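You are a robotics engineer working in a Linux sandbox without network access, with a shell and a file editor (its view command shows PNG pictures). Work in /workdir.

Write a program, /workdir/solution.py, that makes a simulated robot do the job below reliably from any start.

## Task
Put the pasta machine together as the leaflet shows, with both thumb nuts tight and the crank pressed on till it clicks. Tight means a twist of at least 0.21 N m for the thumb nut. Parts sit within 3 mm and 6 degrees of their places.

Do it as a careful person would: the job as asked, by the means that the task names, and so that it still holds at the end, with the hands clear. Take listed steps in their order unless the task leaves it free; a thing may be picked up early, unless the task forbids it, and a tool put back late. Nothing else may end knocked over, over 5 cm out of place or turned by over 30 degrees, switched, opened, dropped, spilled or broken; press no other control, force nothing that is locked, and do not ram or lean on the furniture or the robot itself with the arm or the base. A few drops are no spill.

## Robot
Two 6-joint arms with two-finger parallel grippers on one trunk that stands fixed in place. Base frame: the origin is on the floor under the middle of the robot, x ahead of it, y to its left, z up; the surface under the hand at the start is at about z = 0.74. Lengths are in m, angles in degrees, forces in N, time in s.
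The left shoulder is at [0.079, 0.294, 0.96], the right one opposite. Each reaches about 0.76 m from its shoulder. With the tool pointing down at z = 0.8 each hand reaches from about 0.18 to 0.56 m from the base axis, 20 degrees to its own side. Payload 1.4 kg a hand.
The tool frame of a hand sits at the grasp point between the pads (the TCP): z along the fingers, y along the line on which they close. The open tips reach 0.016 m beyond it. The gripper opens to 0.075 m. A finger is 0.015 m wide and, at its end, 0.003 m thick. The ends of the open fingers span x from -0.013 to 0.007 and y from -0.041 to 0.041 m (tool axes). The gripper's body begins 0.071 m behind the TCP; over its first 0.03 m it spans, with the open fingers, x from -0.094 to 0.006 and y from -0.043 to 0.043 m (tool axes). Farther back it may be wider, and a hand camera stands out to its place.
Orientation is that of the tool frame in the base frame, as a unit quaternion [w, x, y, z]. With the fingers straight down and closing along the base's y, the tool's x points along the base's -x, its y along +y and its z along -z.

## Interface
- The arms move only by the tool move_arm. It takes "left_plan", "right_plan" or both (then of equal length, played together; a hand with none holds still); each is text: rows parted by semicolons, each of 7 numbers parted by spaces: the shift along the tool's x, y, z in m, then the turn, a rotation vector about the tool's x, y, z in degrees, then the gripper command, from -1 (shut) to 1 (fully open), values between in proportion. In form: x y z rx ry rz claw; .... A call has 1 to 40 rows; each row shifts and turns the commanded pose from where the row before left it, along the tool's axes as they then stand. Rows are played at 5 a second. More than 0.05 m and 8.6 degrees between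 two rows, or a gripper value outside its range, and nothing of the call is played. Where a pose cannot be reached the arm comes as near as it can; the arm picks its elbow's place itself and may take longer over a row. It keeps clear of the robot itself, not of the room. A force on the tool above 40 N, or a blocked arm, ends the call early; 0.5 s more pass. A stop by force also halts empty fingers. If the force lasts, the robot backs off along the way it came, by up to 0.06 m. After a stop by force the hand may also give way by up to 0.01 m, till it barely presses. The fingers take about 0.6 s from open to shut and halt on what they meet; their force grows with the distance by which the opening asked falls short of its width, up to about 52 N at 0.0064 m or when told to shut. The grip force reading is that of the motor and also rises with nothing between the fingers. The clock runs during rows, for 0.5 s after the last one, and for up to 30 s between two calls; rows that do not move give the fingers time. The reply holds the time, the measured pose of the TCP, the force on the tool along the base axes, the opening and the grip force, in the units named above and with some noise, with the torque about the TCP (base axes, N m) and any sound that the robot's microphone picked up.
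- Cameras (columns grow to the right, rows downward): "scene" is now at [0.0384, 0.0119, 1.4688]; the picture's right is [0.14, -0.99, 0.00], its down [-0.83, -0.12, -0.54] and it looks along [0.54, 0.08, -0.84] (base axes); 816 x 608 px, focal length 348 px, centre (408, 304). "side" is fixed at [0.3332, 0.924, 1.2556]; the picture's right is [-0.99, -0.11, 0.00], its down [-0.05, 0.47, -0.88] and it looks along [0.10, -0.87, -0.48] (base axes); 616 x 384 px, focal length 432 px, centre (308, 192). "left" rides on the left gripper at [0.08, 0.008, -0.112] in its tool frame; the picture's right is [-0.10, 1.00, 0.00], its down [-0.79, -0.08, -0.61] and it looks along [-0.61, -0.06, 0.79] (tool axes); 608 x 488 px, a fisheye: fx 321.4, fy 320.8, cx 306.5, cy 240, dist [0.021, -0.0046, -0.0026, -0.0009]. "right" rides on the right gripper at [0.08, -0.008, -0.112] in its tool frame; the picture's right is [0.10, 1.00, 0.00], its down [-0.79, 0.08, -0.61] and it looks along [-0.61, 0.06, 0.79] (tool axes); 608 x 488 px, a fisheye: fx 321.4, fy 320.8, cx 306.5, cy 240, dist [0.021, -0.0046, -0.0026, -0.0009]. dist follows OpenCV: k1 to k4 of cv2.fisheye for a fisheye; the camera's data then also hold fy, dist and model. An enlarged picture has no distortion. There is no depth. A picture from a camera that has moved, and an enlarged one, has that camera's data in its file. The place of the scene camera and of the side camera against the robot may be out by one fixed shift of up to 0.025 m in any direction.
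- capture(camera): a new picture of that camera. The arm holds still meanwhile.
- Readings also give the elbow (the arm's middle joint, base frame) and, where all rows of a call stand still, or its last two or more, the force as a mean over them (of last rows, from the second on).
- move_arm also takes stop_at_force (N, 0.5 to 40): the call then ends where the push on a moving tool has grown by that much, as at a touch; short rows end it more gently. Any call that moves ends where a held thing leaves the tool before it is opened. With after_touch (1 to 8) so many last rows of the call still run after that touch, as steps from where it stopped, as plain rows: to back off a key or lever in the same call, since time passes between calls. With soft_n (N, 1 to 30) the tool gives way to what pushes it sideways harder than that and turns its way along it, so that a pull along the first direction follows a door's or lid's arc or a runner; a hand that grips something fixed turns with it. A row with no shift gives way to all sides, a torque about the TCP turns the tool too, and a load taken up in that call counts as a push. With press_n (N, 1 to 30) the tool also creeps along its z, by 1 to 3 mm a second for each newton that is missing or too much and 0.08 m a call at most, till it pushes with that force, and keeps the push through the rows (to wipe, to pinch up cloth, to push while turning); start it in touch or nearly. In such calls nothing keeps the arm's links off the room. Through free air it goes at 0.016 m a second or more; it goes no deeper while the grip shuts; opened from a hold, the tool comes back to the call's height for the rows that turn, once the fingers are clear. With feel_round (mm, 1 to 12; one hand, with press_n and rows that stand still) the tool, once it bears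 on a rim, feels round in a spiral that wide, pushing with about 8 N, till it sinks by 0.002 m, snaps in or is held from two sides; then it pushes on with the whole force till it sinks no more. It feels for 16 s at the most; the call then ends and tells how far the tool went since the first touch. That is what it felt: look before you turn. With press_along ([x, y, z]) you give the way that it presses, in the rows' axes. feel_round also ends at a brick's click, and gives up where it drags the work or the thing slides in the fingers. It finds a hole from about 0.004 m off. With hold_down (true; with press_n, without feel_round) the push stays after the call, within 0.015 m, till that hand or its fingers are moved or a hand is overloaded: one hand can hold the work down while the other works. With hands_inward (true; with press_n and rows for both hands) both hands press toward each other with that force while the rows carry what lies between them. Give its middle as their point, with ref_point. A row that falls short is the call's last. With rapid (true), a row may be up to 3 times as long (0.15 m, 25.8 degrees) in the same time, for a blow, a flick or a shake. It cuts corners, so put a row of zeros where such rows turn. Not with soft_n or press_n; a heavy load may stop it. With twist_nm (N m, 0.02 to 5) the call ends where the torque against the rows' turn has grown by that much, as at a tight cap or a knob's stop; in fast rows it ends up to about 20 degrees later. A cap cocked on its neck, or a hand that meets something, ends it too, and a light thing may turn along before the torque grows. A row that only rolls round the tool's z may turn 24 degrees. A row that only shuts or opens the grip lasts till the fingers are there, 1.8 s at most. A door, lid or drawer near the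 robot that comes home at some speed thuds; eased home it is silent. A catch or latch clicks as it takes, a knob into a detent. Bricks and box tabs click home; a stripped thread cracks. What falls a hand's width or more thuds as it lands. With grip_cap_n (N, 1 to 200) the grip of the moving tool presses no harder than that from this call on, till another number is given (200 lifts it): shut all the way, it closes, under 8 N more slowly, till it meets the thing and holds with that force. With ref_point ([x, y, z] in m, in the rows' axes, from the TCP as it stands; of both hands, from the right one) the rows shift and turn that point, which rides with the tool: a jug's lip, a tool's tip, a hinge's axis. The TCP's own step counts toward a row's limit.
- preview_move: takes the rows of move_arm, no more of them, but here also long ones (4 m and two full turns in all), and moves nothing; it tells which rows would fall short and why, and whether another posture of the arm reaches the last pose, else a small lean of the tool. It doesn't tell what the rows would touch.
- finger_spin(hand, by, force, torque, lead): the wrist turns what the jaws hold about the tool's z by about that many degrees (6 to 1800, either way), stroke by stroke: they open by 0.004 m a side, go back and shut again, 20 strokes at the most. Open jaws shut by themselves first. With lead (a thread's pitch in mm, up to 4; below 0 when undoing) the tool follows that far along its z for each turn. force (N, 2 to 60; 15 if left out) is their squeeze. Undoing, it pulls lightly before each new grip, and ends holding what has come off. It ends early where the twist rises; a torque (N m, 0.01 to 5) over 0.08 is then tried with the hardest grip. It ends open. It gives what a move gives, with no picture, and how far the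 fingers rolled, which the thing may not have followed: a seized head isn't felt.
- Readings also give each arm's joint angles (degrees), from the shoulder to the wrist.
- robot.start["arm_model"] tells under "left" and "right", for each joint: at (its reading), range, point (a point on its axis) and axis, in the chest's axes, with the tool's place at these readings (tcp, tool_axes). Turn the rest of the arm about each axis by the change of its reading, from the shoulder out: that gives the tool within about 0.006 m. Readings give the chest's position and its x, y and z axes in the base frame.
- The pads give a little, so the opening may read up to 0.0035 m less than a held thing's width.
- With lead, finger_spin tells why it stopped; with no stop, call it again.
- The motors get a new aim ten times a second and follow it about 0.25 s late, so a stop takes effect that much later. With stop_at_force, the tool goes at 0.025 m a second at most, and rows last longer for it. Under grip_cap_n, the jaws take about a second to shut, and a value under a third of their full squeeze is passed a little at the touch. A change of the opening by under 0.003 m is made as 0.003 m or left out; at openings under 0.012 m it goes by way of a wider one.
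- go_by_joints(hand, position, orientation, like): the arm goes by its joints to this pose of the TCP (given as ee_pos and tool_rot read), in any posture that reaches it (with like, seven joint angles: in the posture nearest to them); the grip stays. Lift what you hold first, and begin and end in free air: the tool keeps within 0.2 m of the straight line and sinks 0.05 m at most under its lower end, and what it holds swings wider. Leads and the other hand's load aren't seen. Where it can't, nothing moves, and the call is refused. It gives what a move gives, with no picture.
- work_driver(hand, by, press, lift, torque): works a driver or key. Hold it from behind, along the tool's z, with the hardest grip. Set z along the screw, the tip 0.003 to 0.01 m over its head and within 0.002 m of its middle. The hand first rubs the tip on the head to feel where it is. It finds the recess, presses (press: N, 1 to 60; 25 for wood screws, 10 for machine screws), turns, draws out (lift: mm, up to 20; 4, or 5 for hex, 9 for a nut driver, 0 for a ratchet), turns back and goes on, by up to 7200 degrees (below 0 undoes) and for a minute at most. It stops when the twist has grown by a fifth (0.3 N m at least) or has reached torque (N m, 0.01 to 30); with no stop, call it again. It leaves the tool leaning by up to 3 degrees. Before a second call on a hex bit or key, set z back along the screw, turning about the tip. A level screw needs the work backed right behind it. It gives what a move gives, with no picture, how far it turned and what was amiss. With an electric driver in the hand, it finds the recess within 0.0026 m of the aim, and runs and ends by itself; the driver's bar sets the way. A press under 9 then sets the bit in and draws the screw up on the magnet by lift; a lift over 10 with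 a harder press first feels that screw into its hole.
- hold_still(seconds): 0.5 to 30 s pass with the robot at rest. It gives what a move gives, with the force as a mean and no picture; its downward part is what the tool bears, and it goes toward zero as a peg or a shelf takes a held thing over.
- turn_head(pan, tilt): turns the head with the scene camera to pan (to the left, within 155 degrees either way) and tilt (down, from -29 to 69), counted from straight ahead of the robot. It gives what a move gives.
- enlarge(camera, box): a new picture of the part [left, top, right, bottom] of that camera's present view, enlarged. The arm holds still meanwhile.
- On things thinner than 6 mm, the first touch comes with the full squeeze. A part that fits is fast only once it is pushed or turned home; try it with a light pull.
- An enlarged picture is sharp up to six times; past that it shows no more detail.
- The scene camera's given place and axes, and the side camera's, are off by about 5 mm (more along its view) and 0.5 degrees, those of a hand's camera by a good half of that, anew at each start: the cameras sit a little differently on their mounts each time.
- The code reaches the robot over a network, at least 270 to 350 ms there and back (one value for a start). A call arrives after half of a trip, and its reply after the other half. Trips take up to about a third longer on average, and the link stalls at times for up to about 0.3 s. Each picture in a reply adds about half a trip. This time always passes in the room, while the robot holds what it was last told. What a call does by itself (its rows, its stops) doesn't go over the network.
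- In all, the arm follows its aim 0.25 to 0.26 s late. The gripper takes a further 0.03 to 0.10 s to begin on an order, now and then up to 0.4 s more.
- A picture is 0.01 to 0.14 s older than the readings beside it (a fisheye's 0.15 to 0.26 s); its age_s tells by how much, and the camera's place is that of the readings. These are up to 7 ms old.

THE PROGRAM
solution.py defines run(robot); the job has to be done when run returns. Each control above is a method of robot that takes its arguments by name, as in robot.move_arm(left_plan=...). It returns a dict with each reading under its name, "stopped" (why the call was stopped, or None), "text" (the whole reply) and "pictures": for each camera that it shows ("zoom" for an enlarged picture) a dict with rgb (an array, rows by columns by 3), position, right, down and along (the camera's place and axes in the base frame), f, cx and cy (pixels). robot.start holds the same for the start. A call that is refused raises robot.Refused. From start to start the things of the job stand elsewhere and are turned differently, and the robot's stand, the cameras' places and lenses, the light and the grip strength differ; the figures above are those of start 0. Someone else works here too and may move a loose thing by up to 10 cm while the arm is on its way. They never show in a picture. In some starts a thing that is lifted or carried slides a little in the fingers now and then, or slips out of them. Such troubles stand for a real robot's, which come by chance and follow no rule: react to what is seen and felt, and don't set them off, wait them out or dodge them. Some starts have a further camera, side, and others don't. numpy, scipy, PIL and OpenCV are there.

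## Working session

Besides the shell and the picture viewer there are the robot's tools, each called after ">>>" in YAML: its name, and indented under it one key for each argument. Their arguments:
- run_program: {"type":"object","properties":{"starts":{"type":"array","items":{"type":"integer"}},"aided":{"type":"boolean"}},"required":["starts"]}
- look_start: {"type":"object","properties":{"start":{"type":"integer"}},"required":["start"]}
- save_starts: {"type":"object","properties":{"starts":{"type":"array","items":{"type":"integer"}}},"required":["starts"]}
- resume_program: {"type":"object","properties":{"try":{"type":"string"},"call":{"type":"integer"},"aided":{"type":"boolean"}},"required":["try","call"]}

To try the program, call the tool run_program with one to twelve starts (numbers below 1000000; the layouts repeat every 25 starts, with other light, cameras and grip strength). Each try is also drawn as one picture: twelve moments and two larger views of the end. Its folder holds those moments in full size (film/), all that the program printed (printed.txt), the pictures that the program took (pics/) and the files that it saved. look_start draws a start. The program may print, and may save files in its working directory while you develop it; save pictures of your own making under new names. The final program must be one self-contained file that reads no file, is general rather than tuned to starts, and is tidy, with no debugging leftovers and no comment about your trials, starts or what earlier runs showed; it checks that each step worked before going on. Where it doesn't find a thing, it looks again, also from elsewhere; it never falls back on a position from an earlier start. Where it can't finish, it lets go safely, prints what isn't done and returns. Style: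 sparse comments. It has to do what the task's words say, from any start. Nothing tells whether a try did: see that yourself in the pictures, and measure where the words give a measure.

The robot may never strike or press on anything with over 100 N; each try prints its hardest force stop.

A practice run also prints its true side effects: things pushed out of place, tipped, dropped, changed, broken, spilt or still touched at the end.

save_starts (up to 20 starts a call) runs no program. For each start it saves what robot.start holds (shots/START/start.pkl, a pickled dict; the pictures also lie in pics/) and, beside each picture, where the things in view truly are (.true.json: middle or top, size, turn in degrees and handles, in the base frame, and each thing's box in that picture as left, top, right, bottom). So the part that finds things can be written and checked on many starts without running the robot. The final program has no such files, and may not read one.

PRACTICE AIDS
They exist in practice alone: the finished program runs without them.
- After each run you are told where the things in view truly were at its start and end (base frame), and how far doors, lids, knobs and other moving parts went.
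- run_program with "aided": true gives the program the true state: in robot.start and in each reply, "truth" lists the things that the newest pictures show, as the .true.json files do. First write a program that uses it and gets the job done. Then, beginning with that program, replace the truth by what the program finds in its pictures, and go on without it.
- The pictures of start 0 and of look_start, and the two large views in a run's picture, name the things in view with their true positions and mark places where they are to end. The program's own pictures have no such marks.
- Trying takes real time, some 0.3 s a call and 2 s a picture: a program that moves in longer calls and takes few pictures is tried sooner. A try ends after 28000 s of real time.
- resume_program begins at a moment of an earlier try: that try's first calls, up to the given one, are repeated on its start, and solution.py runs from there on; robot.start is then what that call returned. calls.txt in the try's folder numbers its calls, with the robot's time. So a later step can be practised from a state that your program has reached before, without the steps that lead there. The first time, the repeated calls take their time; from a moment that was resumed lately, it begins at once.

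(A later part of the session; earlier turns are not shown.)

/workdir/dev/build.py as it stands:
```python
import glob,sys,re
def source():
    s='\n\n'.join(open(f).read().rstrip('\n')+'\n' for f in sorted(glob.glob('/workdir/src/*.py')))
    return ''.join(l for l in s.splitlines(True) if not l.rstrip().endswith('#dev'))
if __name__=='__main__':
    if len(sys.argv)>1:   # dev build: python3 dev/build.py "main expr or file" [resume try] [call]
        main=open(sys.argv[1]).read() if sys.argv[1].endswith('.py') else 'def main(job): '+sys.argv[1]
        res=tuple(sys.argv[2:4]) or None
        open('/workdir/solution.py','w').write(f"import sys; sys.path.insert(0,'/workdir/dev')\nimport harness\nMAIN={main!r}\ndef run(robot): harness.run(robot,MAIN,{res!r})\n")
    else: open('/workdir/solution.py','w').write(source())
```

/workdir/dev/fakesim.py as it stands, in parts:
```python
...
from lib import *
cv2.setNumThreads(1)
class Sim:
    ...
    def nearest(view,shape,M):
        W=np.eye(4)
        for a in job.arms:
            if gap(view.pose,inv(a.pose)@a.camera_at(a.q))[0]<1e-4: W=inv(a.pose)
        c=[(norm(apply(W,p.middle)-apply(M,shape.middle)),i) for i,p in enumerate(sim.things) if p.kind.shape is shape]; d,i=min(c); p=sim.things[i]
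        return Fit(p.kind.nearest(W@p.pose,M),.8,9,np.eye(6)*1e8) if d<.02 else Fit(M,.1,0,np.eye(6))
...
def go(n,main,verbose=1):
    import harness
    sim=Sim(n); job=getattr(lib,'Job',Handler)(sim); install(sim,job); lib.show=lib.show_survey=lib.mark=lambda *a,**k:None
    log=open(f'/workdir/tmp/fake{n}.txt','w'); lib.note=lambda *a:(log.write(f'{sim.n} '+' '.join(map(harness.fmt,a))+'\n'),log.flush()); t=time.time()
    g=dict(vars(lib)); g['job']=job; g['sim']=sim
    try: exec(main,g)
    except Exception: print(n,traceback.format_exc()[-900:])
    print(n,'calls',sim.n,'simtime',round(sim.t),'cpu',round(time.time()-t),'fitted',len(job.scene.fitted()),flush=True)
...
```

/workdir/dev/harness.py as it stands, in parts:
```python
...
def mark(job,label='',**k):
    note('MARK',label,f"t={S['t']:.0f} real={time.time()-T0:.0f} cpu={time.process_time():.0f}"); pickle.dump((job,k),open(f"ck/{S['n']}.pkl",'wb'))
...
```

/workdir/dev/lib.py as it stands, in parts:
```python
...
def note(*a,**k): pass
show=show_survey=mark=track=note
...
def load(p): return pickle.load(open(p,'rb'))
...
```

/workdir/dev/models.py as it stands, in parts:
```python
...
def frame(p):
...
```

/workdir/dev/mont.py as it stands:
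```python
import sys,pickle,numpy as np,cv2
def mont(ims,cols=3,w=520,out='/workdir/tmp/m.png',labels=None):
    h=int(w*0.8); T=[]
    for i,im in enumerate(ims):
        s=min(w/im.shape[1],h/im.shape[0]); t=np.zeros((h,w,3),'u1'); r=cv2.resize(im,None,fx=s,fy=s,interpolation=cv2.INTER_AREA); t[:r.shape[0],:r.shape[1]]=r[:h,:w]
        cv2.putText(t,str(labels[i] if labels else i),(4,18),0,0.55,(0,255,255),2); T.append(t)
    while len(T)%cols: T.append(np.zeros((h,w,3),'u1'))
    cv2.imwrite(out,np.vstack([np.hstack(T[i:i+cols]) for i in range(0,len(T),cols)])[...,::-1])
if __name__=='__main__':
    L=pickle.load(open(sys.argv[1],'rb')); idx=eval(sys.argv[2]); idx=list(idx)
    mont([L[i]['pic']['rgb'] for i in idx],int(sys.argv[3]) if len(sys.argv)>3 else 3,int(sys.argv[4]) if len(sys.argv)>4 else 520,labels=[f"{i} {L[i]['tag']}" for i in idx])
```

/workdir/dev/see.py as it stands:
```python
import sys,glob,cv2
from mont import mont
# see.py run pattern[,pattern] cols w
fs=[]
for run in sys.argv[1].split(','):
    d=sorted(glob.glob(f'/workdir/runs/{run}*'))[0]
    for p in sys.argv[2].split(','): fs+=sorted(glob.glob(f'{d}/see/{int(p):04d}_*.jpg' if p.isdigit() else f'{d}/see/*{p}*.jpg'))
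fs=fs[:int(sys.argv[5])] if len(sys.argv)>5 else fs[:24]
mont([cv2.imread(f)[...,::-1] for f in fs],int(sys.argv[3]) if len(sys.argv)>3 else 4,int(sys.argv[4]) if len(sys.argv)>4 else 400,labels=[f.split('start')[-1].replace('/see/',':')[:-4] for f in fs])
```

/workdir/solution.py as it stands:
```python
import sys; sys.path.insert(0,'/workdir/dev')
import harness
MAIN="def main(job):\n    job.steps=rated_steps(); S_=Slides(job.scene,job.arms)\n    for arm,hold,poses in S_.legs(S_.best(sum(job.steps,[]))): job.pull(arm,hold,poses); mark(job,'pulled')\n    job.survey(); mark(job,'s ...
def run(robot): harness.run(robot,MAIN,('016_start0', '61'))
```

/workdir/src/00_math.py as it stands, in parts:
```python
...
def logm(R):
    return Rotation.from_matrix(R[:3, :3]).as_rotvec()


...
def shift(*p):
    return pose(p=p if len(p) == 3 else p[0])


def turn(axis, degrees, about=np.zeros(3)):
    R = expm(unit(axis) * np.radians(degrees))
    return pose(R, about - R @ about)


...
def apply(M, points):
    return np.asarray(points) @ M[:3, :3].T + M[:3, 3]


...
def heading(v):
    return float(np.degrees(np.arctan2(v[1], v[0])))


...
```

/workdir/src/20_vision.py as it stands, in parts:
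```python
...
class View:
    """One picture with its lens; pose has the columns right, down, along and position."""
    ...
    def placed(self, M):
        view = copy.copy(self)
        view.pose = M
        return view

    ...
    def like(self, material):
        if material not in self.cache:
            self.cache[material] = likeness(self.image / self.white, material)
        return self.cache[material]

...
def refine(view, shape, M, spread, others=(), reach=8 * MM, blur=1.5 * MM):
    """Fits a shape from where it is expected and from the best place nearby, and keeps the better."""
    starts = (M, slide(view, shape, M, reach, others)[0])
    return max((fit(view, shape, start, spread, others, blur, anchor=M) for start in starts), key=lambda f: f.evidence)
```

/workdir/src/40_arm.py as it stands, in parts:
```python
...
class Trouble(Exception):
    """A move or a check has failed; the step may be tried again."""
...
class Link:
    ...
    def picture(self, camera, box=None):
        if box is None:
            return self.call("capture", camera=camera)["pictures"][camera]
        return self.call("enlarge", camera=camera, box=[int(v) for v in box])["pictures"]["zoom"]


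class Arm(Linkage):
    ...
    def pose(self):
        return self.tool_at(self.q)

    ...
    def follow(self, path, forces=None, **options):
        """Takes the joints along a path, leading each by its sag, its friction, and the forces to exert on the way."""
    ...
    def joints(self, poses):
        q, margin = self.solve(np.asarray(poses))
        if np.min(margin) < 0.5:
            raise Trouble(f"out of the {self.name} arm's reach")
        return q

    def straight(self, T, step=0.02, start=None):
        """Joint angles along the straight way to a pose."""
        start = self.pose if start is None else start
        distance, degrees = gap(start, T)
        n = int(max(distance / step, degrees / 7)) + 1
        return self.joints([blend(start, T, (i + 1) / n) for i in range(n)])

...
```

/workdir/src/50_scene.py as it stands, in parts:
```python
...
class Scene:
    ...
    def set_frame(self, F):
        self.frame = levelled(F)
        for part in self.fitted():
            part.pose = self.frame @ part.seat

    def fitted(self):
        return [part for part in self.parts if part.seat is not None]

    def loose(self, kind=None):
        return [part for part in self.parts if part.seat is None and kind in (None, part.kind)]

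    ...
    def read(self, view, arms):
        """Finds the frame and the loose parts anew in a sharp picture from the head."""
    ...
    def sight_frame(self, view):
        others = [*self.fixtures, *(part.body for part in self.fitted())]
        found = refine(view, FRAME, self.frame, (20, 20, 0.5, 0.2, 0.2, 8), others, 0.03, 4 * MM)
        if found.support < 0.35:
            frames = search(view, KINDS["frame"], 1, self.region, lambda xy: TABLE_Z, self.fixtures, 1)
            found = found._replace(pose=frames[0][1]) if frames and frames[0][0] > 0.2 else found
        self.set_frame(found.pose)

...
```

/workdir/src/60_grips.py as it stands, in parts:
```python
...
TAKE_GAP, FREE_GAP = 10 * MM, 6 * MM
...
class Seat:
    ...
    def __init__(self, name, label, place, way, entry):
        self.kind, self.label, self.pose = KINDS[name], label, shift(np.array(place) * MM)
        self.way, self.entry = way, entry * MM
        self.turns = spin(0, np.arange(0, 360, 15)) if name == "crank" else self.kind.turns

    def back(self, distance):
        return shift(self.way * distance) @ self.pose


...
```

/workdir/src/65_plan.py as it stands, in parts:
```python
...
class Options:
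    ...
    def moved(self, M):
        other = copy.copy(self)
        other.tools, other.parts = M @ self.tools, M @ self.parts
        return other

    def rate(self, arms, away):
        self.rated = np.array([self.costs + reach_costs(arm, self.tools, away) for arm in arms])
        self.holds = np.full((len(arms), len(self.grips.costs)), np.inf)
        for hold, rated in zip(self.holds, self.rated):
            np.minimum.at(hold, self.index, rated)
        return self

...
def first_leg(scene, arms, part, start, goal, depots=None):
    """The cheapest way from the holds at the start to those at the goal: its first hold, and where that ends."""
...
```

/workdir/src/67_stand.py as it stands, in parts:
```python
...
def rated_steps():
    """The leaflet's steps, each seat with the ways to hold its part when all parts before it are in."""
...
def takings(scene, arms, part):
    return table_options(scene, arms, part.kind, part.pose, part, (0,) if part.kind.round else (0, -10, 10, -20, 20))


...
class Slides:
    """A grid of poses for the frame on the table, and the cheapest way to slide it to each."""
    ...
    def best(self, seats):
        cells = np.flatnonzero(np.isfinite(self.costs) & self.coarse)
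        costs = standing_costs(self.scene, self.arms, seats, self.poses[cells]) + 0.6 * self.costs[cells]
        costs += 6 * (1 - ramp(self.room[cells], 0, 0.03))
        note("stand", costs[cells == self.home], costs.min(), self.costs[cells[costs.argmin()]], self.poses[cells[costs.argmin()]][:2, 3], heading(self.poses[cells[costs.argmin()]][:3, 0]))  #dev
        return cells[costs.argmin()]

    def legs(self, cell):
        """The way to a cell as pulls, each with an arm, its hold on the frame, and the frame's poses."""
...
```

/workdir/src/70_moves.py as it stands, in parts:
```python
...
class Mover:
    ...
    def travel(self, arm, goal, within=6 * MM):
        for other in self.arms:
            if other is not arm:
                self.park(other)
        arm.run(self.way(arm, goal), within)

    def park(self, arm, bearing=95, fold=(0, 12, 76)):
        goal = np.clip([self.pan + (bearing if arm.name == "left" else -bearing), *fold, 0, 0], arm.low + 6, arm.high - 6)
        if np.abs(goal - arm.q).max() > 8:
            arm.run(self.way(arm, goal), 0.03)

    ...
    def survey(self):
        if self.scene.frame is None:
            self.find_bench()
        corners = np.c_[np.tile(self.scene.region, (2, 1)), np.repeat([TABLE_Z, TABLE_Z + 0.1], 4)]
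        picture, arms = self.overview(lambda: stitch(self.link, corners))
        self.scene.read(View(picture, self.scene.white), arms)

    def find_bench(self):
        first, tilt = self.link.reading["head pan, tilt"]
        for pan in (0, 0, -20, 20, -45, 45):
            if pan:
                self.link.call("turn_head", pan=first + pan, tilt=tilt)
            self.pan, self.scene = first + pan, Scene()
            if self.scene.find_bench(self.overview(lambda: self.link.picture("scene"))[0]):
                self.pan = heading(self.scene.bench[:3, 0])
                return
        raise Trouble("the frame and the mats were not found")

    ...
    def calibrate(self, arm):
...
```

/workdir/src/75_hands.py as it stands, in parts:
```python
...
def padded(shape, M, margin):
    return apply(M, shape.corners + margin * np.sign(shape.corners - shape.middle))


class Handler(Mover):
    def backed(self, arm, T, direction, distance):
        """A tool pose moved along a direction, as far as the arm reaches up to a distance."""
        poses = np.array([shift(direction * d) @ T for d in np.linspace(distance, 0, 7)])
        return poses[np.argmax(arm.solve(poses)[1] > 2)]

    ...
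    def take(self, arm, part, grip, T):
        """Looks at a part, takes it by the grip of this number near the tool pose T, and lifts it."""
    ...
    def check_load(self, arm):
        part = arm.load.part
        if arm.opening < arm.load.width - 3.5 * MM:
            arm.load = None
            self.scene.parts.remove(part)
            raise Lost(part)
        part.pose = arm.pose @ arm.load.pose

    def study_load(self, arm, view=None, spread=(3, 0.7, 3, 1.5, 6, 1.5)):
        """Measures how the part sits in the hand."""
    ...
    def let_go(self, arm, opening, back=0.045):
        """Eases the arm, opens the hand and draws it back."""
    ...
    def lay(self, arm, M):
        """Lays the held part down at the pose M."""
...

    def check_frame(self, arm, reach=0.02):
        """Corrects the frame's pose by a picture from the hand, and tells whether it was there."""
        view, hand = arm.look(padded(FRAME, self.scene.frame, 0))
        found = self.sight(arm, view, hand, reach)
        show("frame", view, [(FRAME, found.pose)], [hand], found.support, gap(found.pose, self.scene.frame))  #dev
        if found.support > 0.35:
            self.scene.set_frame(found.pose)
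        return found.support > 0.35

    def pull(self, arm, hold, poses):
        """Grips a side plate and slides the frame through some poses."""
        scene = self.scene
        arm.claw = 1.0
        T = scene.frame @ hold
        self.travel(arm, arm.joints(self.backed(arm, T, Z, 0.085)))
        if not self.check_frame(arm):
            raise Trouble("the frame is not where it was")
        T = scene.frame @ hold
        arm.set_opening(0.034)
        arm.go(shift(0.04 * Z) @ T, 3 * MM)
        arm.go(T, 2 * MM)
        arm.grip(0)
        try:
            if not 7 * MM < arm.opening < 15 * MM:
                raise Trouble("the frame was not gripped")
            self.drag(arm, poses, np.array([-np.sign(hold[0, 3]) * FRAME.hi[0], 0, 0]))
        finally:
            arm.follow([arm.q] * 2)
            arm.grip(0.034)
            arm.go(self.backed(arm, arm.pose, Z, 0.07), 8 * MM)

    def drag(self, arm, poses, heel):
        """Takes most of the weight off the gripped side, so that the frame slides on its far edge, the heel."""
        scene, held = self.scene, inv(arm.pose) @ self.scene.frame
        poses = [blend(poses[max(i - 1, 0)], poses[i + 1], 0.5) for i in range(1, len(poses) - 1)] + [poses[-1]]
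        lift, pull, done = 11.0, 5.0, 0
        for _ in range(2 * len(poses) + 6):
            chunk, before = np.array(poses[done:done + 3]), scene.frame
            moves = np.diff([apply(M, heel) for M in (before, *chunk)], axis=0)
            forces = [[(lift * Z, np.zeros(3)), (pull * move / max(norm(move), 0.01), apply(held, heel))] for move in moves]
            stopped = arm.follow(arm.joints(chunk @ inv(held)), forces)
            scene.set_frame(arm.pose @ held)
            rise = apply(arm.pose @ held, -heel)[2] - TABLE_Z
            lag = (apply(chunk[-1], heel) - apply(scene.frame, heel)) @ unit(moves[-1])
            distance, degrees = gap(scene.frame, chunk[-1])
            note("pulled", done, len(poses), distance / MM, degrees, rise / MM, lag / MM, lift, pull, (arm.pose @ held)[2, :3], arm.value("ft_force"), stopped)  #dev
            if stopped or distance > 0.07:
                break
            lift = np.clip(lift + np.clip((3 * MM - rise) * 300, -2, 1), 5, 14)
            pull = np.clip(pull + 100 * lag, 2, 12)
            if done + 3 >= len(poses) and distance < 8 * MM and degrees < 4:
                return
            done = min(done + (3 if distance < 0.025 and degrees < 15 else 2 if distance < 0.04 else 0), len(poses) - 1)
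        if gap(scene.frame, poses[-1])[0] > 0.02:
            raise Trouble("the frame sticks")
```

View /workdir/tmp/m.png

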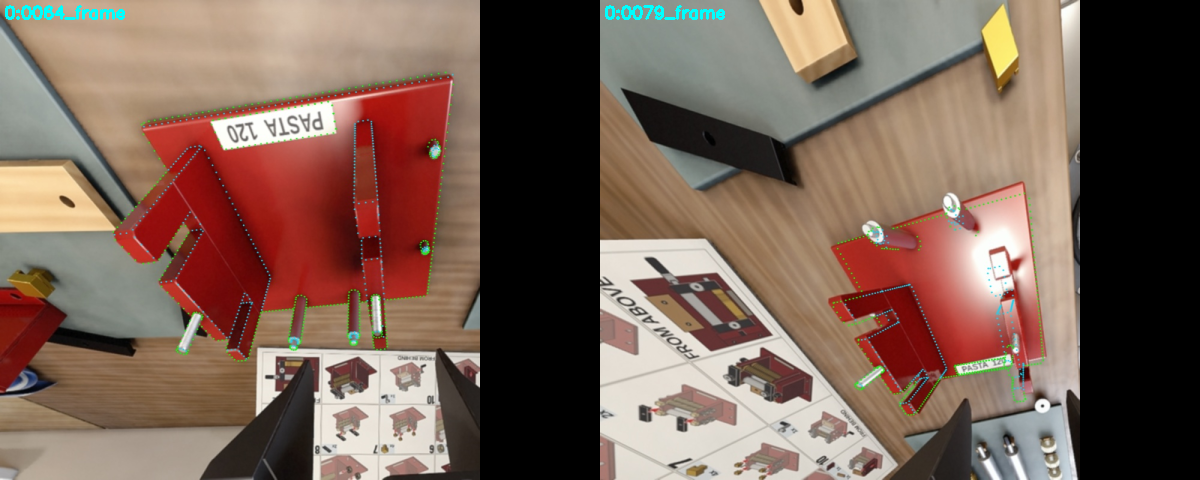

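```bash
cd /workdir; python3 - <<'E'
p='src/75_hands.py'; s=open(p).read()
s=s.replace('''        if not self.check_frame(arm):
            raise Trouble("the frame is not where it was")
''','''        self.check_frame(arm)
''')
s=s.replace('''    def check_frame(self, arm, reach=0.02):
        """Corrects the frame's pose by a picture from the hand, and tells whether it was there."""''','''    def check_frame(self, arm, reach=0.02):
        """Corrects the frame's pose by a picture from the hand."""''')
s=s.replace('''        if found.support > 0.35:
            self.scene.set_frame(found.pose)
        return found.support > 0.35
''','''        if found.support < 0.3:
            raise Trouble("the frame is not where it was")
        self.scene.set_frame(found.pose)
''')
s=s.replace('''            arm.go(self.backed(arm, arm.pose, Z, 0.07), 8 * MM)
''','''            arm.go(self.backed(arm, arm.pose, Z, 0.07), 8 * MM)
        self.locate_frame()
''')
s=s.replace('''            scene.set_frame(arm.pose @ held)
            rise = apply(arm.pose @ held, -heel)[2] - TABLE_Z
''','''            yaw = turn(Z, heading(arm.pose[:3, 1]) - heading(inv(held)[:3, 1]))
            scene.set_frame(shift(arm.pose[:3, 3]) @ yaw @ shift(-inv(held)[:3, 3]))
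            rise = arm.pose[2, 3] - TABLE_Z - inv(held)[2, 3]
''')
s=s.replace("(arm.pose @ held)[2, :3], arm.value","arm.opening / MM, arm.value")
s=s.replace("pull = np.clip(pull + 100 * lag, 2, 12)","pull = np.clip(pull + 100 * lag, 2, 9)")
s=s.replace("if done + 3 >= len(poses) and distance < 8 * MM and degrees < 4:","if done + 3 >= len(poses) and distance < 0.012 and degrees < 5:")
open(p,'w').write(s)

p='src/70_moves.py'; s=open(p).read()
s=s.replace('''    def find_bench(self):
        first''','''    def locate_frame(self):
        scene = self.scene
        for arm in self.arms:
            self.park(arm)
        view = View(self.link.picture("scene"), scene.white).placed(scene.eye)
        pixels = view.pixels(padded(FRAME, scene.frame, 0.06))
        box = np.clip([*pixels.min(0), *pixels.max(0)], 0, np.tile(view.image.shape[1::-1], 2))
        view = View(self.link.picture("scene", box), scene.white).placed(scene.eye)
        scene.sight_frame(view)
        show("located", view, [(FRAME, scene.frame)], [], scene.frame[:2, 3] / MM, heading(scene.frame[:3, 0]))  #dev

    def find_bench(self):
        first''')
open(p,'w').write(s)

p='src/60_grips.py'; s=open(p).read()
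s=s.replace("        self.way, self.entry = way, entry * MM\n","        self.way, self.entry, self.part = way, entry * MM, None\n")
open(p,'w').write(s)
E
cat > src/80_fit.py <<'E'
# ---------------------------------------------------------------- putting a part into its seat

CUBE = np.array(list(itertools.product(SIDES, repeat=3)))


class Approach:
    """A held part on its way into a seat, with the frame as this hand's camera places it."""

    def __init__(self, job, arm, seat, option):
        self.job, self.arm, self.seat, self.frame = job, arm, seat, job.scene.frame
        self.tool, self.like = seat.options.tools[option], seat.options.parts[option]

    @property
    def place(self):
        return self.seat.kind.nearest(self.like, self.tool @ self.arm.load.pose)

    def aim(self, distance, aside=np.zeros(3), yaw=0):
        """The tool pose that holds the part at a distance from its seat."""
        turned = turn(self.seat.way, yaw, self.like[:3, 3])
        return self.frame @ shift(self.seat.way * distance + aside) @ turned @ self.place @ inv(self.arm.load.pose)

    def offset(self):
        """How far the part is from its seat along the way in, and how far to the side."""
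        away = (inv(self.frame) @ self.arm.pose @ self.arm.load.pose)[:3, 3] - self.like[:3, 3]
        return away @ self.seat.way, away - (away @ self.seat.way) * self.seat.way

    def look(self, reach):
        arm, scene, part = self.arm, self.job.scene, self.arm.load.part
        around = apply(self.frame, self.seat.back(self.seat.entry)[:3, 3] + 0.03 * CUBE)
        view, hand = arm.look(np.vstack([around, padded(part.kind.shape, arm.pose @ arm.load.pose, 5 * MM)]))
        self.job.study_load(arm, view)
        others = [hand, part.body, *((other.kind.shape, self.frame @ other.seat) for other in scene.fitted())]
        spread = np.r_[[reach / MM] * 3, 0.4, 0.4, 1 + reach / MM / 10]
        found = refine(view, FRAME, self.frame, spread, others, reach, 1.2 * MM)
        seat = self.seat.pose[:3, 3]
        show("aim", view, [(FRAME, found.pose), part.body], [hand, *others[2:]], found.support, (apply(found.pose, seat) - apply(self.frame, seat)) / MM, np.degrees(logm(found.pose @ inv(self.frame))))  #dev
        if found.support < 0.25:
            raise Trouble("the frame is not where it was")
        self.frame = found.pose

    def advance(self, *legs, step=0.004):
        poses, path = [self.arm.pose, *(self.aim(*leg) for leg in legs)], []
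        for start, end in zip(poses, poses[1:]):
            path += list(self.arm.straight(end, step, start))
        stopped = self.arm.follow(path)
        self.job.check_load(self.arm)
        if stopped:
            raise Trouble(f"the {self.arm.name} arm was stopped: {stopped}")
        return self.offset()

    def feed(self, until=0.0, pecks=16):
        """Pushes the part in gently; where it is caught, lifts it and tries a little to the side."""
        level, stroke, misses, lag = self.seat.entry + MM, 8 * MM, 0, np.zeros(3)
        across = np.cross(self.seat.way, Y)
        while misses < pecks:
            aside = 0.55 * MM * np.sqrt(misses) * (across * np.cos(2.4 * misses) + Y * np.sin(2.4 * misses))
            yaw, goal = 0.25 * np.sqrt(misses) * np.sin(1.7 * misses), max(level - stroke, until - 5 * MM)
            lifts = [(level + 5 * MM, aside + lag, yaw)] * (stroke < 0.01)
            reached, landed = self.advance(*lifts, (goal, aside + lag, yaw))
            note("peck", misses, level / MM, goal / MM, "->", reached / MM, aside / MM, landed / MM, np.degrees(logm(inv(self.frame) @ self.arm.pose @ self.arm.load.pose @ inv(self.place))))  #dev
            if reached < until + 2.2 * MM:
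                return
            if reached < goal + 3.5 * MM:
                level, stroke = reached, 0.018
                continue
            level, stroke, misses, lag = reached, 7 * MM, misses + 1, lag + 0.4 * (aside - landed)
            if misses % 4 == 0:
                self.look(2 * MM)
                level = self.offset()[0]
        raise Trouble(f"the {self.seat.label} does not go in")


class Fitter(Handler):
    def mount(self, arm, seat, option):
        """Brings the held part before its seat, lines it up by the hand's camera and pushes it home."""
        approach, part = Approach(self, arm, seat, option), arm.load.part
        self.travel(arm, arm.joints(self.backed(arm, approach.aim(seat.entry + 0.014), Z, 0.025)), 3 * MM)
        approach.look(0.015)
        self.scene.set_frame(approach.frame)
        arm.go(approach.aim(seat.entry + 0.014), 1.5 * MM)
        arm.go(approach.aim(seat.entry + 6 * MM), MM, 0.004, 2)
        note("hover", approach.offset()[0] / MM, approach.offset()[1] / MM, arm.sag)  #dev
        approach.look(3 * MM)
        mark(self, "hover", approach=approach)  #dev
        approach.feed()
        place, opening = approach.place, arm.load.width + FREE_GAP + MM
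        arm.load = None
        arm.follow([arm.q])
        self.let_go(arm, opening)
        part.seat, seat.part = place, part
        self.scene.set_frame(approach.frame)
        self.inspect(arm, seat, approach.frame)

    def inspect(self, arm, seat, F):
        """How a fitted part lies against its seat, as the hand's camera shows it."""
        part, shape = seat.part, seat.kind.shape
        around = apply(F, seat.pose[:3, 3] + 0.03 * CUBE)
        view, hand = arm.look(np.vstack([around, padded(shape, F @ part.seat, 5 * MM)]))
        others = [(other.kind.shape, F @ other.seat) for other in self.scene.fitted() if other is not part]
        G = refine(view, FRAME, F, (3, 3, 3, 0.4, 0.4, 1), [hand, (shape, F @ part.seat), *others], 5 * MM, 1.2 * MM).pose
        others = [hand, (FRAME, G), *((other, G @ inv(F) @ M) for other, M in others)]
        found = refine(view, shape, G @ part.seat, (1.5, 1.5, 1.5, 3, 3, 3), others, 5 * MM, MM)
        M = seat.kind.nearest(inv(G) @ found.pose, part.seat)
        show("seated", view, [(shape, found.pose), (FRAME, G)], [hand, *others[2:]], seat.label, found.support, (M - part.seat)[:3, 3] / MM, np.degrees(logm(M @ inv(part.seat))))  #dev
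E
cat > src/90_job.py <<'E'
# ---------------------------------------------------------------- the job

class Job(Fitter):
    def __init__(self, robot):
        super().__init__(robot)
        self.steps = rated_steps()

    def empty_seats(self):
        return [seat for step in self.steps for seat in step if seat.part is None]

    def place_frame(self):
        """Slides the frame to where the hands can best reach the seats that are still empty."""
        for _ in range(6):
            slides = Slides(self.scene, self.arms)
            leg = next(slides.legs(slides.best(self.empty_seats())), None)
            if leg is None:
                return
            self.pull(*leg)
            mark(self, "pulled")  #dev

    def advance(self, seats):
        """Takes a part for one of these seats, and fits it or lays it down on its way there."""
        scene, arms, plans = self.scene, self.arms, []
        goals = [seat.options.moved(scene.frame @ shift(seat.way * seat.entry)).rate(arms, 0.02 * Z) for seat in seats]
        for part in scene.loose():
            if any(seat.kind is part.kind for seat in seats):
                start = takings(scene, arms, part)
                plans += [((start.holds + goal.holds).min(), part, start, seat, goal)
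                          for seat, goal in zip(seats, goals) if seat.kind is part.kind]
        _, part, start, seat, goal = min(plans, key=lambda plan: plan[0])
        leg = first_leg(scene, arms, part, start.holds, goal.holds)
        note("plan", seat.label, part.middle, leg.cost, leg.hold, leg.depot is not None)  #dev
        if not np.isfinite(leg.cost):
            raise Trouble(f"no way to fit the {seat.label}")
        arm = arms[leg.hold[0]]
        self.take(arm, part, leg.hold[1], start.tools[start.best(leg.hold)])
        mark(self, "taken")  #dev
        if leg.depot:
            self.lay(arm, leg.depot.parts[leg.depot.best(leg.hold)])
        else:
            self.mount(arm, seat, goal.best(leg.hold))
        mark(self, seat.label)  #dev

    def prepare(self):
        self.survey()
        for arm in self.arms:
            self.calibrate(arm)
        mark(self, "calibrated")  #dev
        self.place_frame()

    def fit_steps(self, count=99):
        for step in self.steps[:count]:
            while any(seat.part is None for seat in step):
                self.advance([seat for seat in step if seat.part is None])
E
python3 - <<'E'
p='/workdir/src/67_stand.py'; s=open(p).read()
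s=s.replace("""        note("stand",""","""        costs -= 4 * (cells == self.home)
        note("stand",""")
open(p,'w').write(s)
E
cd dev; python3 fakesim.py "[0,5]" "job.prepare(); job.fit_steps()"; tail -5 ../tmp/fake0.txt; grep plan ../tmp/fake[05].txt; cd ..; python3 dev/build.py "job.steps=rated_steps(); job.place_frame(); job.fit_steps(2)" 016_start0 61
```

```text
5 Traceback (most recent call last):
  File "/workdir/dev/fakesim.py", line 69, in go
    try: exec(main,g)
         ~~~~^^^^^^^^
  File "<string>", line 1, in <module>
  File "/workdir/src/90_job.py", line 49, in prepare
    self.place_frame()
    ~~~~~~~~~~~~~~~~^^
  File "/workdir/src/90_job.py", line 18, in place_frame
    self.pull(*leg)
    ~~~~~~~~~^^^^^^
  File "/workdir/src/75_hands.py", line 142, in pull
    self.drag(arm, poses, np.array([-np.sign(hold[0, 3]) * FRAME.hi[0], 0, 0]))
    ~~~~~~~~~^^^^^^^^^^^^^^^^^^^^^^^^^^^^^^^^^^^^^^^^^^^^^^^^^^^^^^^^^^^^^^^^^^
  File "/workdir/src/75_hands.py", line 173, in drag
    raise Trouble("the frame sticks")
lib.Trouble: the frame sticks

5 calls 90 simtime 118 cpu 2 fitted 0
0 Traceback (most recent call last):
  File "/workdir/dev/fakesim.py", line 69, in go
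    try: exec(main,g)
         ~~~~^^^^^^^^
  File "<string>", line 1, in <module>
  File "/workdir/src/90_job.py", line 49, in prepare
    self.place_frame()
    ~~~~~~~~~~~~~~~~^^
  File "/workdir/src/90_job.py", line 18, in place_frame
    self.pull(*leg)
    ~~~~~~~~~^^^^^^
  File "/workdir/src/75_hands.py", line 142, in pull
    self.drag(arm, poses, np.array([-np.sign(hold[0, 3]) * FRAME.hi[0], 0, 0]))
    ~~~~~~~~~^^^^^^^^^^^^^^^^^^^^^^^^^^^^^^^^^^^^^^^^^^^^^^^^^^^^^^^^^^^^^^^^^^
  File "/workdir/src/75_hands.py", line 173, in drag
    raise Trouble("the frame sticks")
lib.Trouble: the frame sticks

0 calls 143 simtime 190 cpu 3 fitted 0
136 pulled 12 13 26.57 3.14 11.36 -32.77 5.00 2.00 11.19 [-0.90 0.30 0.40] None
137 pulled 12 13 27.74 3.13 12.97 -33.93 5.00 2.00 11.19 [-0.90 0.30 0.40] None
138 pulled 12 13 26.57 3.14 11.36 -32.77 5.00 2.00 11.19 [-0.90 0.30 0.40] None
139 pulled 12 13 27.74 3.13 12.97 -33.93 5.00 2.00 11.19 [-0.90 0.30 0.40] None
140 pulled 12 13 26.57 3.14 11.36 -32.77 5.00 2.00 11.19 [-0.90 0.30 0.40] None
```

```bash
cd /workdir/dev; sed -i 's/^cv2.setNumThreads(1)$/cv2.setNumThreads(1); Linkage.STIFFNESS=Linkage.STIFFNESS*1e6/' fakesim.py; python3 fakesim.py "[0,5]" "job.prepare(); job.fit_steps()"; grep -h "plan\|stand" ../tmp/fake[05].txt
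```

```text
5 Traceback (most recent call last):
  File "/workdir/dev/fakesim.py", line 69, in go
    try: exec(main,g)
         ~~~~^^^^^^^^
  File "<string>", line 1, in <module>
  File "/workdir/src/90_job.py", line 54, in fit_steps
    self.advance([seat for seat in step if seat.part is None])
    ~~~~~~~~~~~~^^^^^^^^^^^^^^^^^^^^^^^^^^^^^^^^^^^^^^^^^^^^^^
  File "/workdir/src/90_job.py", line 36, in advance
    self.take(arm, part, leg.hold[1], start.tools[start.best(leg.hold)])
    ~~~~~~~~~^^^^^^^^^^^^^^^^^^^^^^^^^^^^^^^^^^^^^^^^^^^^^^^^^^^^^^^^^^^
  File "/workdir/src/75_hands.py", line 48, in take
    raise Trouble(f"the {part.kind.name} lies otherwise than planned for")
lib.Trouble: the block lies otherwise than planned for

5 calls 388 simtime 489 cpu 10 fitted 10
0 Traceback (most recent call last):
  File "/workdir/dev/fakesim.py", line 69, in go
    try: exec(main,g)
         ~~~~^^^^^^^^
  File "<string>", line 1, in <module>
  File "/workdir/src/90_job.py", line 54, in fit_steps
    self.advance([seat for seat in step if seat.part is None])
    ~~~~~~~~~~~~^^^^^^^^^^^^^^^^^^^^^^^^^^^^^^^^^^^^^^^^^^^^^^
  File "/workdir/src/90_job.py", line 34, in advance
    raise Trouble(f"no way to fit the {seat.label}")
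lib.Trouble: no way to fit the gear side keeper

0 calls 503 simtime 661 cpu 13 fitted 13
53 stand [356.76] 96.09 9.79 [0.40 0.09] 95.65
73 stand [640.66] 94.28 4.15 [0.43 0.08] -100.17
92 stand [110.00] 98.51 4.88 [0.43 0.10] -174.16
112 stand [164.64] 98.91 6.43 [0.43 0.07] -114.16
131 stand [91.48] 91.48 0 [0.43 0.07] -113.12
131 plan lower front roller [0.57 0.40 0.77] 1.37 (0 54) False
160 plan lower back roller [0.45 0.39 0.77] 2.27 (0 175) False
189 plan lower front gear [0.37 0.34 0.76] 0.90 (0 12) False
213 plan lower back gear [0.37 0.39 0.76] 0.90 (0 12) False
243 plan upper back roller [0.51 0.39 0.77] 0.60 (0 53) False
270 plan upper front roller [0.64 0.40 0.77] 2.25 (0 56) False
295 plan upper front gear [0.37 0.44 0.76] 0.90 (0 12) False
319 plan upper back gear [0.37 0.50 0.76] 0.98 (0 12) False
349 plan front gear side block [0.35 -0.10 0.75] 1.79 (0 1) False
374 plan front crank side block [0.34 -0.20 0.76] 1.89 (1 75) False
399 plan back crank side block [0.41 -0.16 0.76] 2.16 (1 141) False
425 plan back gear side block [0.56 -0.27 0.76] 16.80 (1 0) True
447 plan back gear side block [0.41 -0.20 0.76] 4.08 (0 135) False
478 plan crank side keeper [0.61 -0.12 0.76] 2.91 (1 44) False
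503 plan gear side keeper [0.67 -0.32 0.76] inf (0 0) False
55 stand [577.58] 125.71 3.77 [0.46 0.08] -120.90
74 stand [123.10] 116.94 4.83 [0.41 0.09] -89.19
93 stand [109.81] 109.81 0 [0.41 0.09] -89.21
93 plan lower front roller [0.60 0.41 0.77] 1.36 (0 54) False
118 plan lower back roller [0.47 0.39 0.77] 1.58 (0 55) False
149 plan lower back gear [0.39 0.38 0.76] 0.96 (0 12) False
175 plan lower front gear [0.39 0.44 0.76] 1.14 (0 12) False
205 plan upper back roller [0.54 0.40 0.77] 0.28 (0 53) False
230 plan upper front roller [0.66 0.42 0.77] 2.89 (0 56) False
259 plan upper back gear [0.38 0.49 0.76] 0.96 (0 12) False
285 plan upper front gear [0.40 0.33 0.76] 1.39 (0 12) False
315 plan front crank side block [0.45 -0.25 0.76] 1.91 (1 141) False
342 plan back crank side block [0.38 -0.17 0.76] 2.12 (1 141) False
368 plan front gear side block [0.41 -0.09 0.75] 30.29 (1 50) True
386 plan front gear side block [0.43 -0.36 0.76] 18.93 (1 16) True
```

>>> resume_program:
  try: "016_start0"
  call: 61

```text
start 0: the program ran to its end; ended at 348 s after 133 calls; force stops 0; side effects: none; picture: runs/020_start0/film.png
truly, at the start (base frame, m): pasta machine frame middle [0.523, 0.063, 0.823], turned -84.0 degrees; drive roller middle [0.452, 0.382, 0.769], turned 1.0 degrees; smooth roller middle [0.514, 0.39, 0.769], turned 1.0 degrees; grooved roller middle [0.576, 0.391, 0.769], turned 1.0 degrees; grooved roller middle [0.638, 0.392, 0.769], turned 1.0 degrees; gear middle [0.372, 0.493, 0.764], turned 1.0 degrees; gear middle [0.373, 0.441, 0.764], turned 1.0 degrees; gear middle [0.374, 0.389, 0.764], turned 1.0 degrees; gear middle [0.375, 0.337, 0.764], turned 1.0 degrees; bearing block middle [0.562, -0.267, 0.763], turned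 -104.0 degrees; bearing block middle [0.412, -0.158, 0.763], turned 140.0 degrees; bearing block middle [0.34, -0.199, 0.763], turned 123.0 degrees; bearing block middle [0.35, -0.097, 0.754], turned 16.0 degrees; keeper bar middle [0.611, -0.121, 0.756], turned -117.0 degrees; keeper bar middle [0.674, -0.321, 0.756], turned 156.0 degrees; feed table middle [0.482, -0.18, 0.763], turned -90.0 degrees
truly, at the end (base frame, m): pasta machine frame middle [0.429, 0.077, 0.823], turned -106.0 degrees; drive roller middle [0.44, 0.051, 0.82], turned -16.0 degrees; smooth roller middle [0.514, 0.39, 0.769], turned 1.0 degrees; grooved roller middle [0.372, 0.077, 0.82], turned -16.0 degrees; grooved roller middle [0.638, 0.392, 0.769], turned 1.0 degrees; gear middle [0.372, 0.493, 0.764], turned 1.0 degrees; gear middle [0.373, 0.441, 0.764], turned 1.0 degrees; gear middle [0.463, 0.134, 0.82], turned -16.0 degrees; gear middle [0.394, 0.154, 0.82], turned -16.0 degrees; bearing block middle [0.562, -0.267, 0.763], turned -104.0 degrees; bearing block middle [0.412, -0.158, 0.763], turned 140.0 degrees; bearing block middle [0.34, -0.199, 0.763], turned 123.0 degrees; bearing block middle [0.35, -0.097, 0.754], turned 16.0 degrees; keeper bar middle [0.611, -0.121, 0.756], turned -117.0 degrees; keeper bar middle [0.674, -0.321, 0.756], turned 156.0 degrees; feed table middle [0.482, -0.18, 0.763], turned -90.0 degrees
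```

```bash
cd /workdir; cat runs/020*/log.txt | cut -c1-200
```

```text
61 stand [365.86] 101.73 9.82 [0.40 0.09] 95.65
64 SEE frame 0.56 (0.002059 0.42)
68 pulled 0 12 17.30 1.84 2.48 10.34 11.00 5.00 12.60 [16.50 -7.30 -9.90] None
69 pulled 3 12 6.86 3.06 1.21 0.17 11.16 6.03 16.20 [4.70 -7.50 -6.70] None
70 pulled 6 12 15.39 8.76 0.38 1.33 11.69 6.05 23.10 [-3.60 -1.20 -9.50] None
71 pulled 9 12 22.80 8.00 0.15 -6.79 12.48 6.18 24.10 [-7.30 -1.90 -15.70] None
72 pulled 11 12 10.86 4.68 2.97 -18.70 13.33 5.50 12.10 [-7.40 3.60 -18.50] None
78 SEE located [464.03 61.42] 174.94
78 MARK pulled t=157 real=31 cpu=5
78 stand [649.55] 97.81 5.92 [0.40 0.09] -95.06
80 SEE frame 0.63 (0.002338 0.49)
84 pulled 0 12 13.05 5.27 1.01 -2.04 11.00 5.00 19.60 [-0.50 -0.60 -7.60] None
85 pulled 3 12 16.00 8.61 0.36 1.27 11.60 4.80 24.70 [-4.60 7.30 -3.40] None
86 pulled 6 12 6.91 8.04 2.36 16.78 12.39 4.92 23.30 [2.50 4.40 -12.50] None
87 pulled 9 12 14.11 3.50 3.73 16.91 12.58 6.60 14.80 [11.80 -8.30 -11.90] None
88 pulled 11 12 5.40 1.46 3.06 6.92 12.36 8.29 15.50 [11.50 -3.70 -8.20] None
94 SEE located [425.07 79.13] -105.69
94 MARK pulled t=190 real=57 cpu=7
94 stand [91.70] 91.70 0 [0.43 0.08] -105.69
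94 plan lower front roller [0.57 0.40 0.77] 1.39 (0 54) False
96 SEE spot grooved roller 0.38 0.42 [-4.35 -0.44 0.49] 0.64
99 at grip [0.64 0.41 -0.56] [0.16 -0.05 0.25 -0.35 0.24 0.01]
100 gripped 30.30 30.40 [0.81 0.37 -0.56]
102 lifted 30.30 [0.07 -0.65 0.06 -0.42 0.23 -0.04] [7.40 1.10 -5.00]
102 MARK taken t=206 real=70 cpu=8
104 SEE held grooved roller 0.51 [-0.38 -0.26 -2.04] [0.04 1.45 0.17]
104 SEE aim 0.64 [2.33 0.68 1.57] [-0.08 -0.02 0.19]
107 hover 75.25 [-0.50 -0.11 0.00] [-0.03 -0.29 0.52 -0.84 0.00 0.08]
108 SEE held grooved roller 0.45 [-0.36 -0.06 0.49] [0.00 -0.17 0.00]
108 SEE aim 0.63 [-2.01 -1.03 0.37] [-0.15 0.18 -0.27]
108 MARK hover t=215 real=80 cpu=9
109 peck 0 69.40 61.40 -> 65.18 [-0.00 0.00 0.00] [1.23 0.03 0.00] [0.62 -0.36 0.12]
110 peck 1 65.18 58.18 -> 57.05 [0.41 0.37 0.00] [0.69 -0.32 0.00] [0.06 -0.13 0.49]
111 peck 1 57.05 39.05 -> 37.39 [0.41 0.37 0.00] [0.32 -0.36 0.00] [-0.27 -0.10 0.14]
112 peck 1 37.39 19.39 -> 18.25 [0.41 0.37 0.00] [0.04 -0.74 0.00] [-0.15 -0.13 0.13]
113 peck 1 18.25 0.25 -> 1.21 [0.41 0.37 0.00] [-0.10 -0.91 0.00] [-0.08 -0.18 0.19]
117 SEE seated lower front roller 0.48 [-0.37 -0.29 -0.99] [0.00 -0.32 -0.12]
117 MARK lower front roller t=230 real=94 cpu=9
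117 plan lower back roller [0.45 0.39 0.77] 2.27 (0 55) False
119 SEE spot drive roller 0.46 0.56 [-4.79 -0.83 0.81] 0.78
124 at grip [-0.72 0.10 -0.63] [0.15 0.14 -0.13 -0.10 0.15 0.30]
125 gripped 30.30 30.40 [-0.52 0.77 0.05]
126 lifted 30.30 [0.17 -0.31 -0.20 0.26 0.22 0.36] [-0.30 -0.20 -3.70]
126 MARK taken t=244 real=104 cpu=10
129 SEE held drive roller 0.45 [0.82 -0.19 -0.44] [-0.05 0.03 -0.20]
129 SEE aim 0.60 [1.27 0.79 1.81] [-0.07 0.04 0.04]
134 hover 75.10 [0.04 -0.28 0.00] [0.11 -0.34 0.50 -0.36 0.04 0.24]
135 SEE held drive roller 0.38 [0.11 -0.01 -0.14] [0.00 0.03 0.01]
135 SEE aim 0.59 [-1.08 -0.02 -0.01] [-0.08 0.26 0.04]
135 MARK hover t=256 real=116 cpu=10
136 peck 0 69.40 61.40 -> 65.54 [-0.00 0.00 0.00] [1.30 0.12 0.00] [0.25 -0.24 -0.05]
137 peck 1 65.54 58.54 -> 58.72 [0.41 0.37 0.00] [0.96 0.72 0.00] [0.11 -0.06 0.05]
138 peck 1 58.72 40.72 -> 42.44 [0.41 0.37 0.00] [0.50 -0.27 0.00] [0.09 -0.02 0.17]
139 peck 1 42.44 24.44 -> 25.68 [0.41 0.37 0.00] [0.22 -0.31 0.00] [0.05 0.05 0.18]
140 peck 1 25.68 7.68 -> 9.17 [0.41 0.37 0.00] [0.02 -0.36 0.00] [-0.05 0.13 0.13]
141 peck 1 9.17 -5.00 -> 1.45 [0.41 0.37 0.00] [0.21 -0.46 0.00] [0.05 0.11 0.23]
145 SEE seated lower back roller 0.38 [0.56 -0.22 -0.22] [0.00 0.59 -0.13]
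145 MARK lower back roller t=272 real=135 cpu=11
145 plan lower front gear [0.37 0.34 0.76] 0.90 (0 12) False
147 SEE spot gear 0.43 0.57 [-2.15 0.66 -1.37] 1.27
149 at grip [0.49 -0.62 -0.80] [0.40 0.12 -0.18 -0.06 0.02 0.40]
150 gripped 29.10 31.00 [0.29 -0.69 -0.35]
151 lifted 29.10 [0.32 -0.30 -0.15 0.14 0.03 0.36] [-0.60 0.20 -1.20]
151 MARK taken t=285 real=146 cpu=11
155 SEE held gear 0.46 [0.78 -0.27 0.05] [0.00 -0.04 -0.06]
155 SEE aim 0.60 [-1.26 0.12 0.35] [-0.09 0.32 -0.12]
159 hover 23.70 [0.00 -0.95 -0.75] [0.24 -0.27 0.22 -0.15 0.08 0.30]
160 SEE held gear 0.26 [0.08 0.06 0.33] [0.00 0.99 -0.46]
160 SEE aim 0.54 [-0.63 -0.03 1.50] [-0.14 0.01 0.38]
160 MARK hover t=295 real=158 cpu=11
161 peck 0 19.00 11.00 -> 11.15 [0.00 0.00 -0.00] [0.00 -0.80 -1.86] [-0.29 -0.28 0.18]
162 peck 0 11.15 -5.00 -> -0.40 [0.00 0.00 -0.00] [0.00 -0.35 -2.11] [-0.12 0.13 0.55]
166 SEE seated lower front gear 0.34 [0.81 0.01 -0.73] [0.00 0.71 -0.11]
166 MARK lower front gear t=304 real=168 cpu=12
166 plan lower back gear [0.37 0.39 0.76] 0.90 (0 12) False
168 SEE spot gear 0.44 0.58 [-1.49 0.15 -0.73] 1.55
171 at grip [0.15 -0.42 0.31] [0.23 -0.12 0.00 -0.00 0.14 0.26]
172 gripped 29.10 31.00 [0.73 1.29 1.55]
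173 lifted 29.10 [0.22 -0.30 -0.08 0.32 0.16 0.24] [2.30 0.60 -3.80]
173 MARK taken t=316 real=178 cpu=12
176 SEE held gear 0.51 [0.08 -0.24 0.08] [0.00 -0.37 -0.38]
176 SEE aim 0.66 [1.69 2.41 0.28] [-0.09 0.53 -0.23]
180 hover 24.47 [0.00 0.92 1.47] [0.23 -0.28 0.70 -0.62 -0.02 0.26]
181 SEE held gear 0.42 [-0.42 -0.09 0.67] [-0.00 -0.42 -0.06]
181 SEE aim 0.60 [-1.26 -2.25 0.73] [-0.24 0.20 0.11]
181 MARK hover t=325 real=191 cpu=12
182 peck 0 19.00 11.00 -> 17.69 [0.00 0.00 -0.00] [0.00 -0.97 -4.45] [-0.17 0.54 0.59]
183 peck 1 17.69 10.69 -> 17.15 [0.00 0.37 0.41] [0.00 2.43 0.99] [0.24 0.35 0.38]
184 peck 2 17.15 10.15 -> 17.50 [0.00 -0.77 -0.07] [0.00 -2.08 -2.48] [-0.28 0.53 0.77]
185 peck 3 17.50 10.50 -> 16.93 [0.00 0.76 -0.58] [0.00 2.18 0.66] [0.51 0.70 0.38]
186 SEE held gear 0.21 [0.06 0.10 -0.09] [-0.01 -0.15 0.43]
186 SEE aim 0.60 [0.92 -1.06 0.43] [-0.15 -0.21 -0.07]
187 peck 4 17.71 10.71 -> 17.55 [-0.00 -0.19 1.08] [0.00 0.05 1.26] [-0.16 0.74 0.49]
188 peck 5 17.55 10.55 -> 17.52 [0.00 -0.66 -1.04] [0.00 -0.80 0.09] [-0.36 0.73 0.49]
189 peck 6 17.52 10.52 -> 12.62 [0.00 1.30 0.35] [0.00 -1.26 -1.16] [0.26 0.07 0.02]
190 peck 6 12.62 -5.00 -> 0.59 [0.00 1.30 0.35] [0.00 -0.89 -1.41] [0.21 0.47 0.35]
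194 SEE seated lower back gear 0.40 [0.55 0.16 -0.51] [0.00 0.86 0.29]
194 MARK lower back gear t=348 real=223 cpu=13
194 MARK end t=348 real=223 cpu=13
194 mem 187
```

```bash
cd /workdir; rm -f tmp/m.png; python3 dev/see.py 020 96,108,117,168,181,194 4 450; python3 dev/build.py "job.fit_steps(6)" 020_start0 194
```

```text
(no output)
```

View /workdir/tmp/m.png

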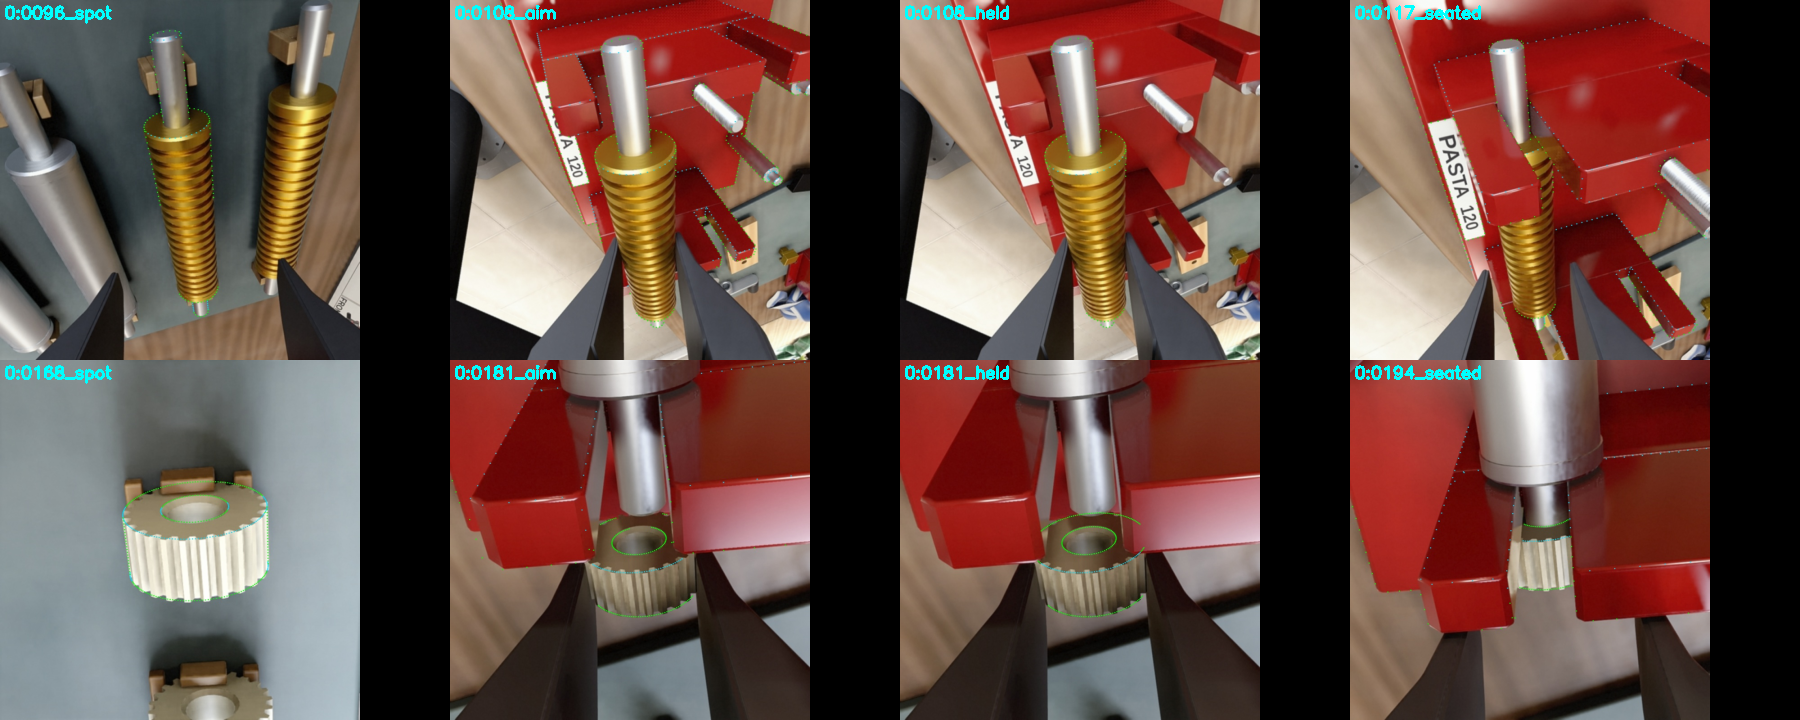

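```bash
cd /workdir; tail -3 runs/020_start0/calls.txt; tail -2 runs/020_start0/raw.txt; grep -v "| time=[0-9.]*$" runs/020_start0/raw.txt | head
```

```text
192 345.8 s move_arm
193 347.5 s move_arm
194 347.9 s enlarge
193 move_arm {'left_plan': 4} | time=347.5 left joints allow a turn about the tool's z of=[210.0, -20.0]
194 enlarge {'camera': 1, 'box': [223, 103, 375, 268]} | 3.42 times; it has an f, cx and cy of its own=
62 move_arm {'right_plan': 26} | time=126.7 right joints allow a turn about the tool's z of=[120.0, -120.0]
63 move_arm {'left_plan': 23} | time=132.2 left joints allow a turn about the tool's z of=[150.0, -90.0]
64 enlarge {'camera': 1, 'box': [38, 0, 418, 293]} | 0.98 times; it has an f, cx and cy of its own=
65 move_arm {'left_plan': 3} | time=134.5 left joints allow a turn about the tool's z of=[150.0, -90.0]
66 move_arm {'left_plan': 3} | time=136.0 left joints allow a turn about the tool's z of=[150.0, -90.0]
67 move_arm {'left_plan': 1} | time=137.3 left_mean force=[-0.36, -1.27, 0.46] right_mean force=[0.0, -0.73, 0.49] left joints allow a turn about the tool's z of=[150.0, -90.0]
68 move_arm {'left_plan': 3} | time=138.8 left joints allow a turn about the tool's z of=[140.0, -90.0]
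69 move_arm {'left_plan': 6} | time=141.0 left joints allow a turn about the tool's z of=[110.0, -130.0]
70 move_arm {'left_plan': 5} | time=142.9 left joints allow a turn about the tool's z of=[70.0, -170.0]
71 move_arm {'left_plan': 7} | time=145.2 left joints allow a turn about the tool's z of=[30.0, -40.0]
```

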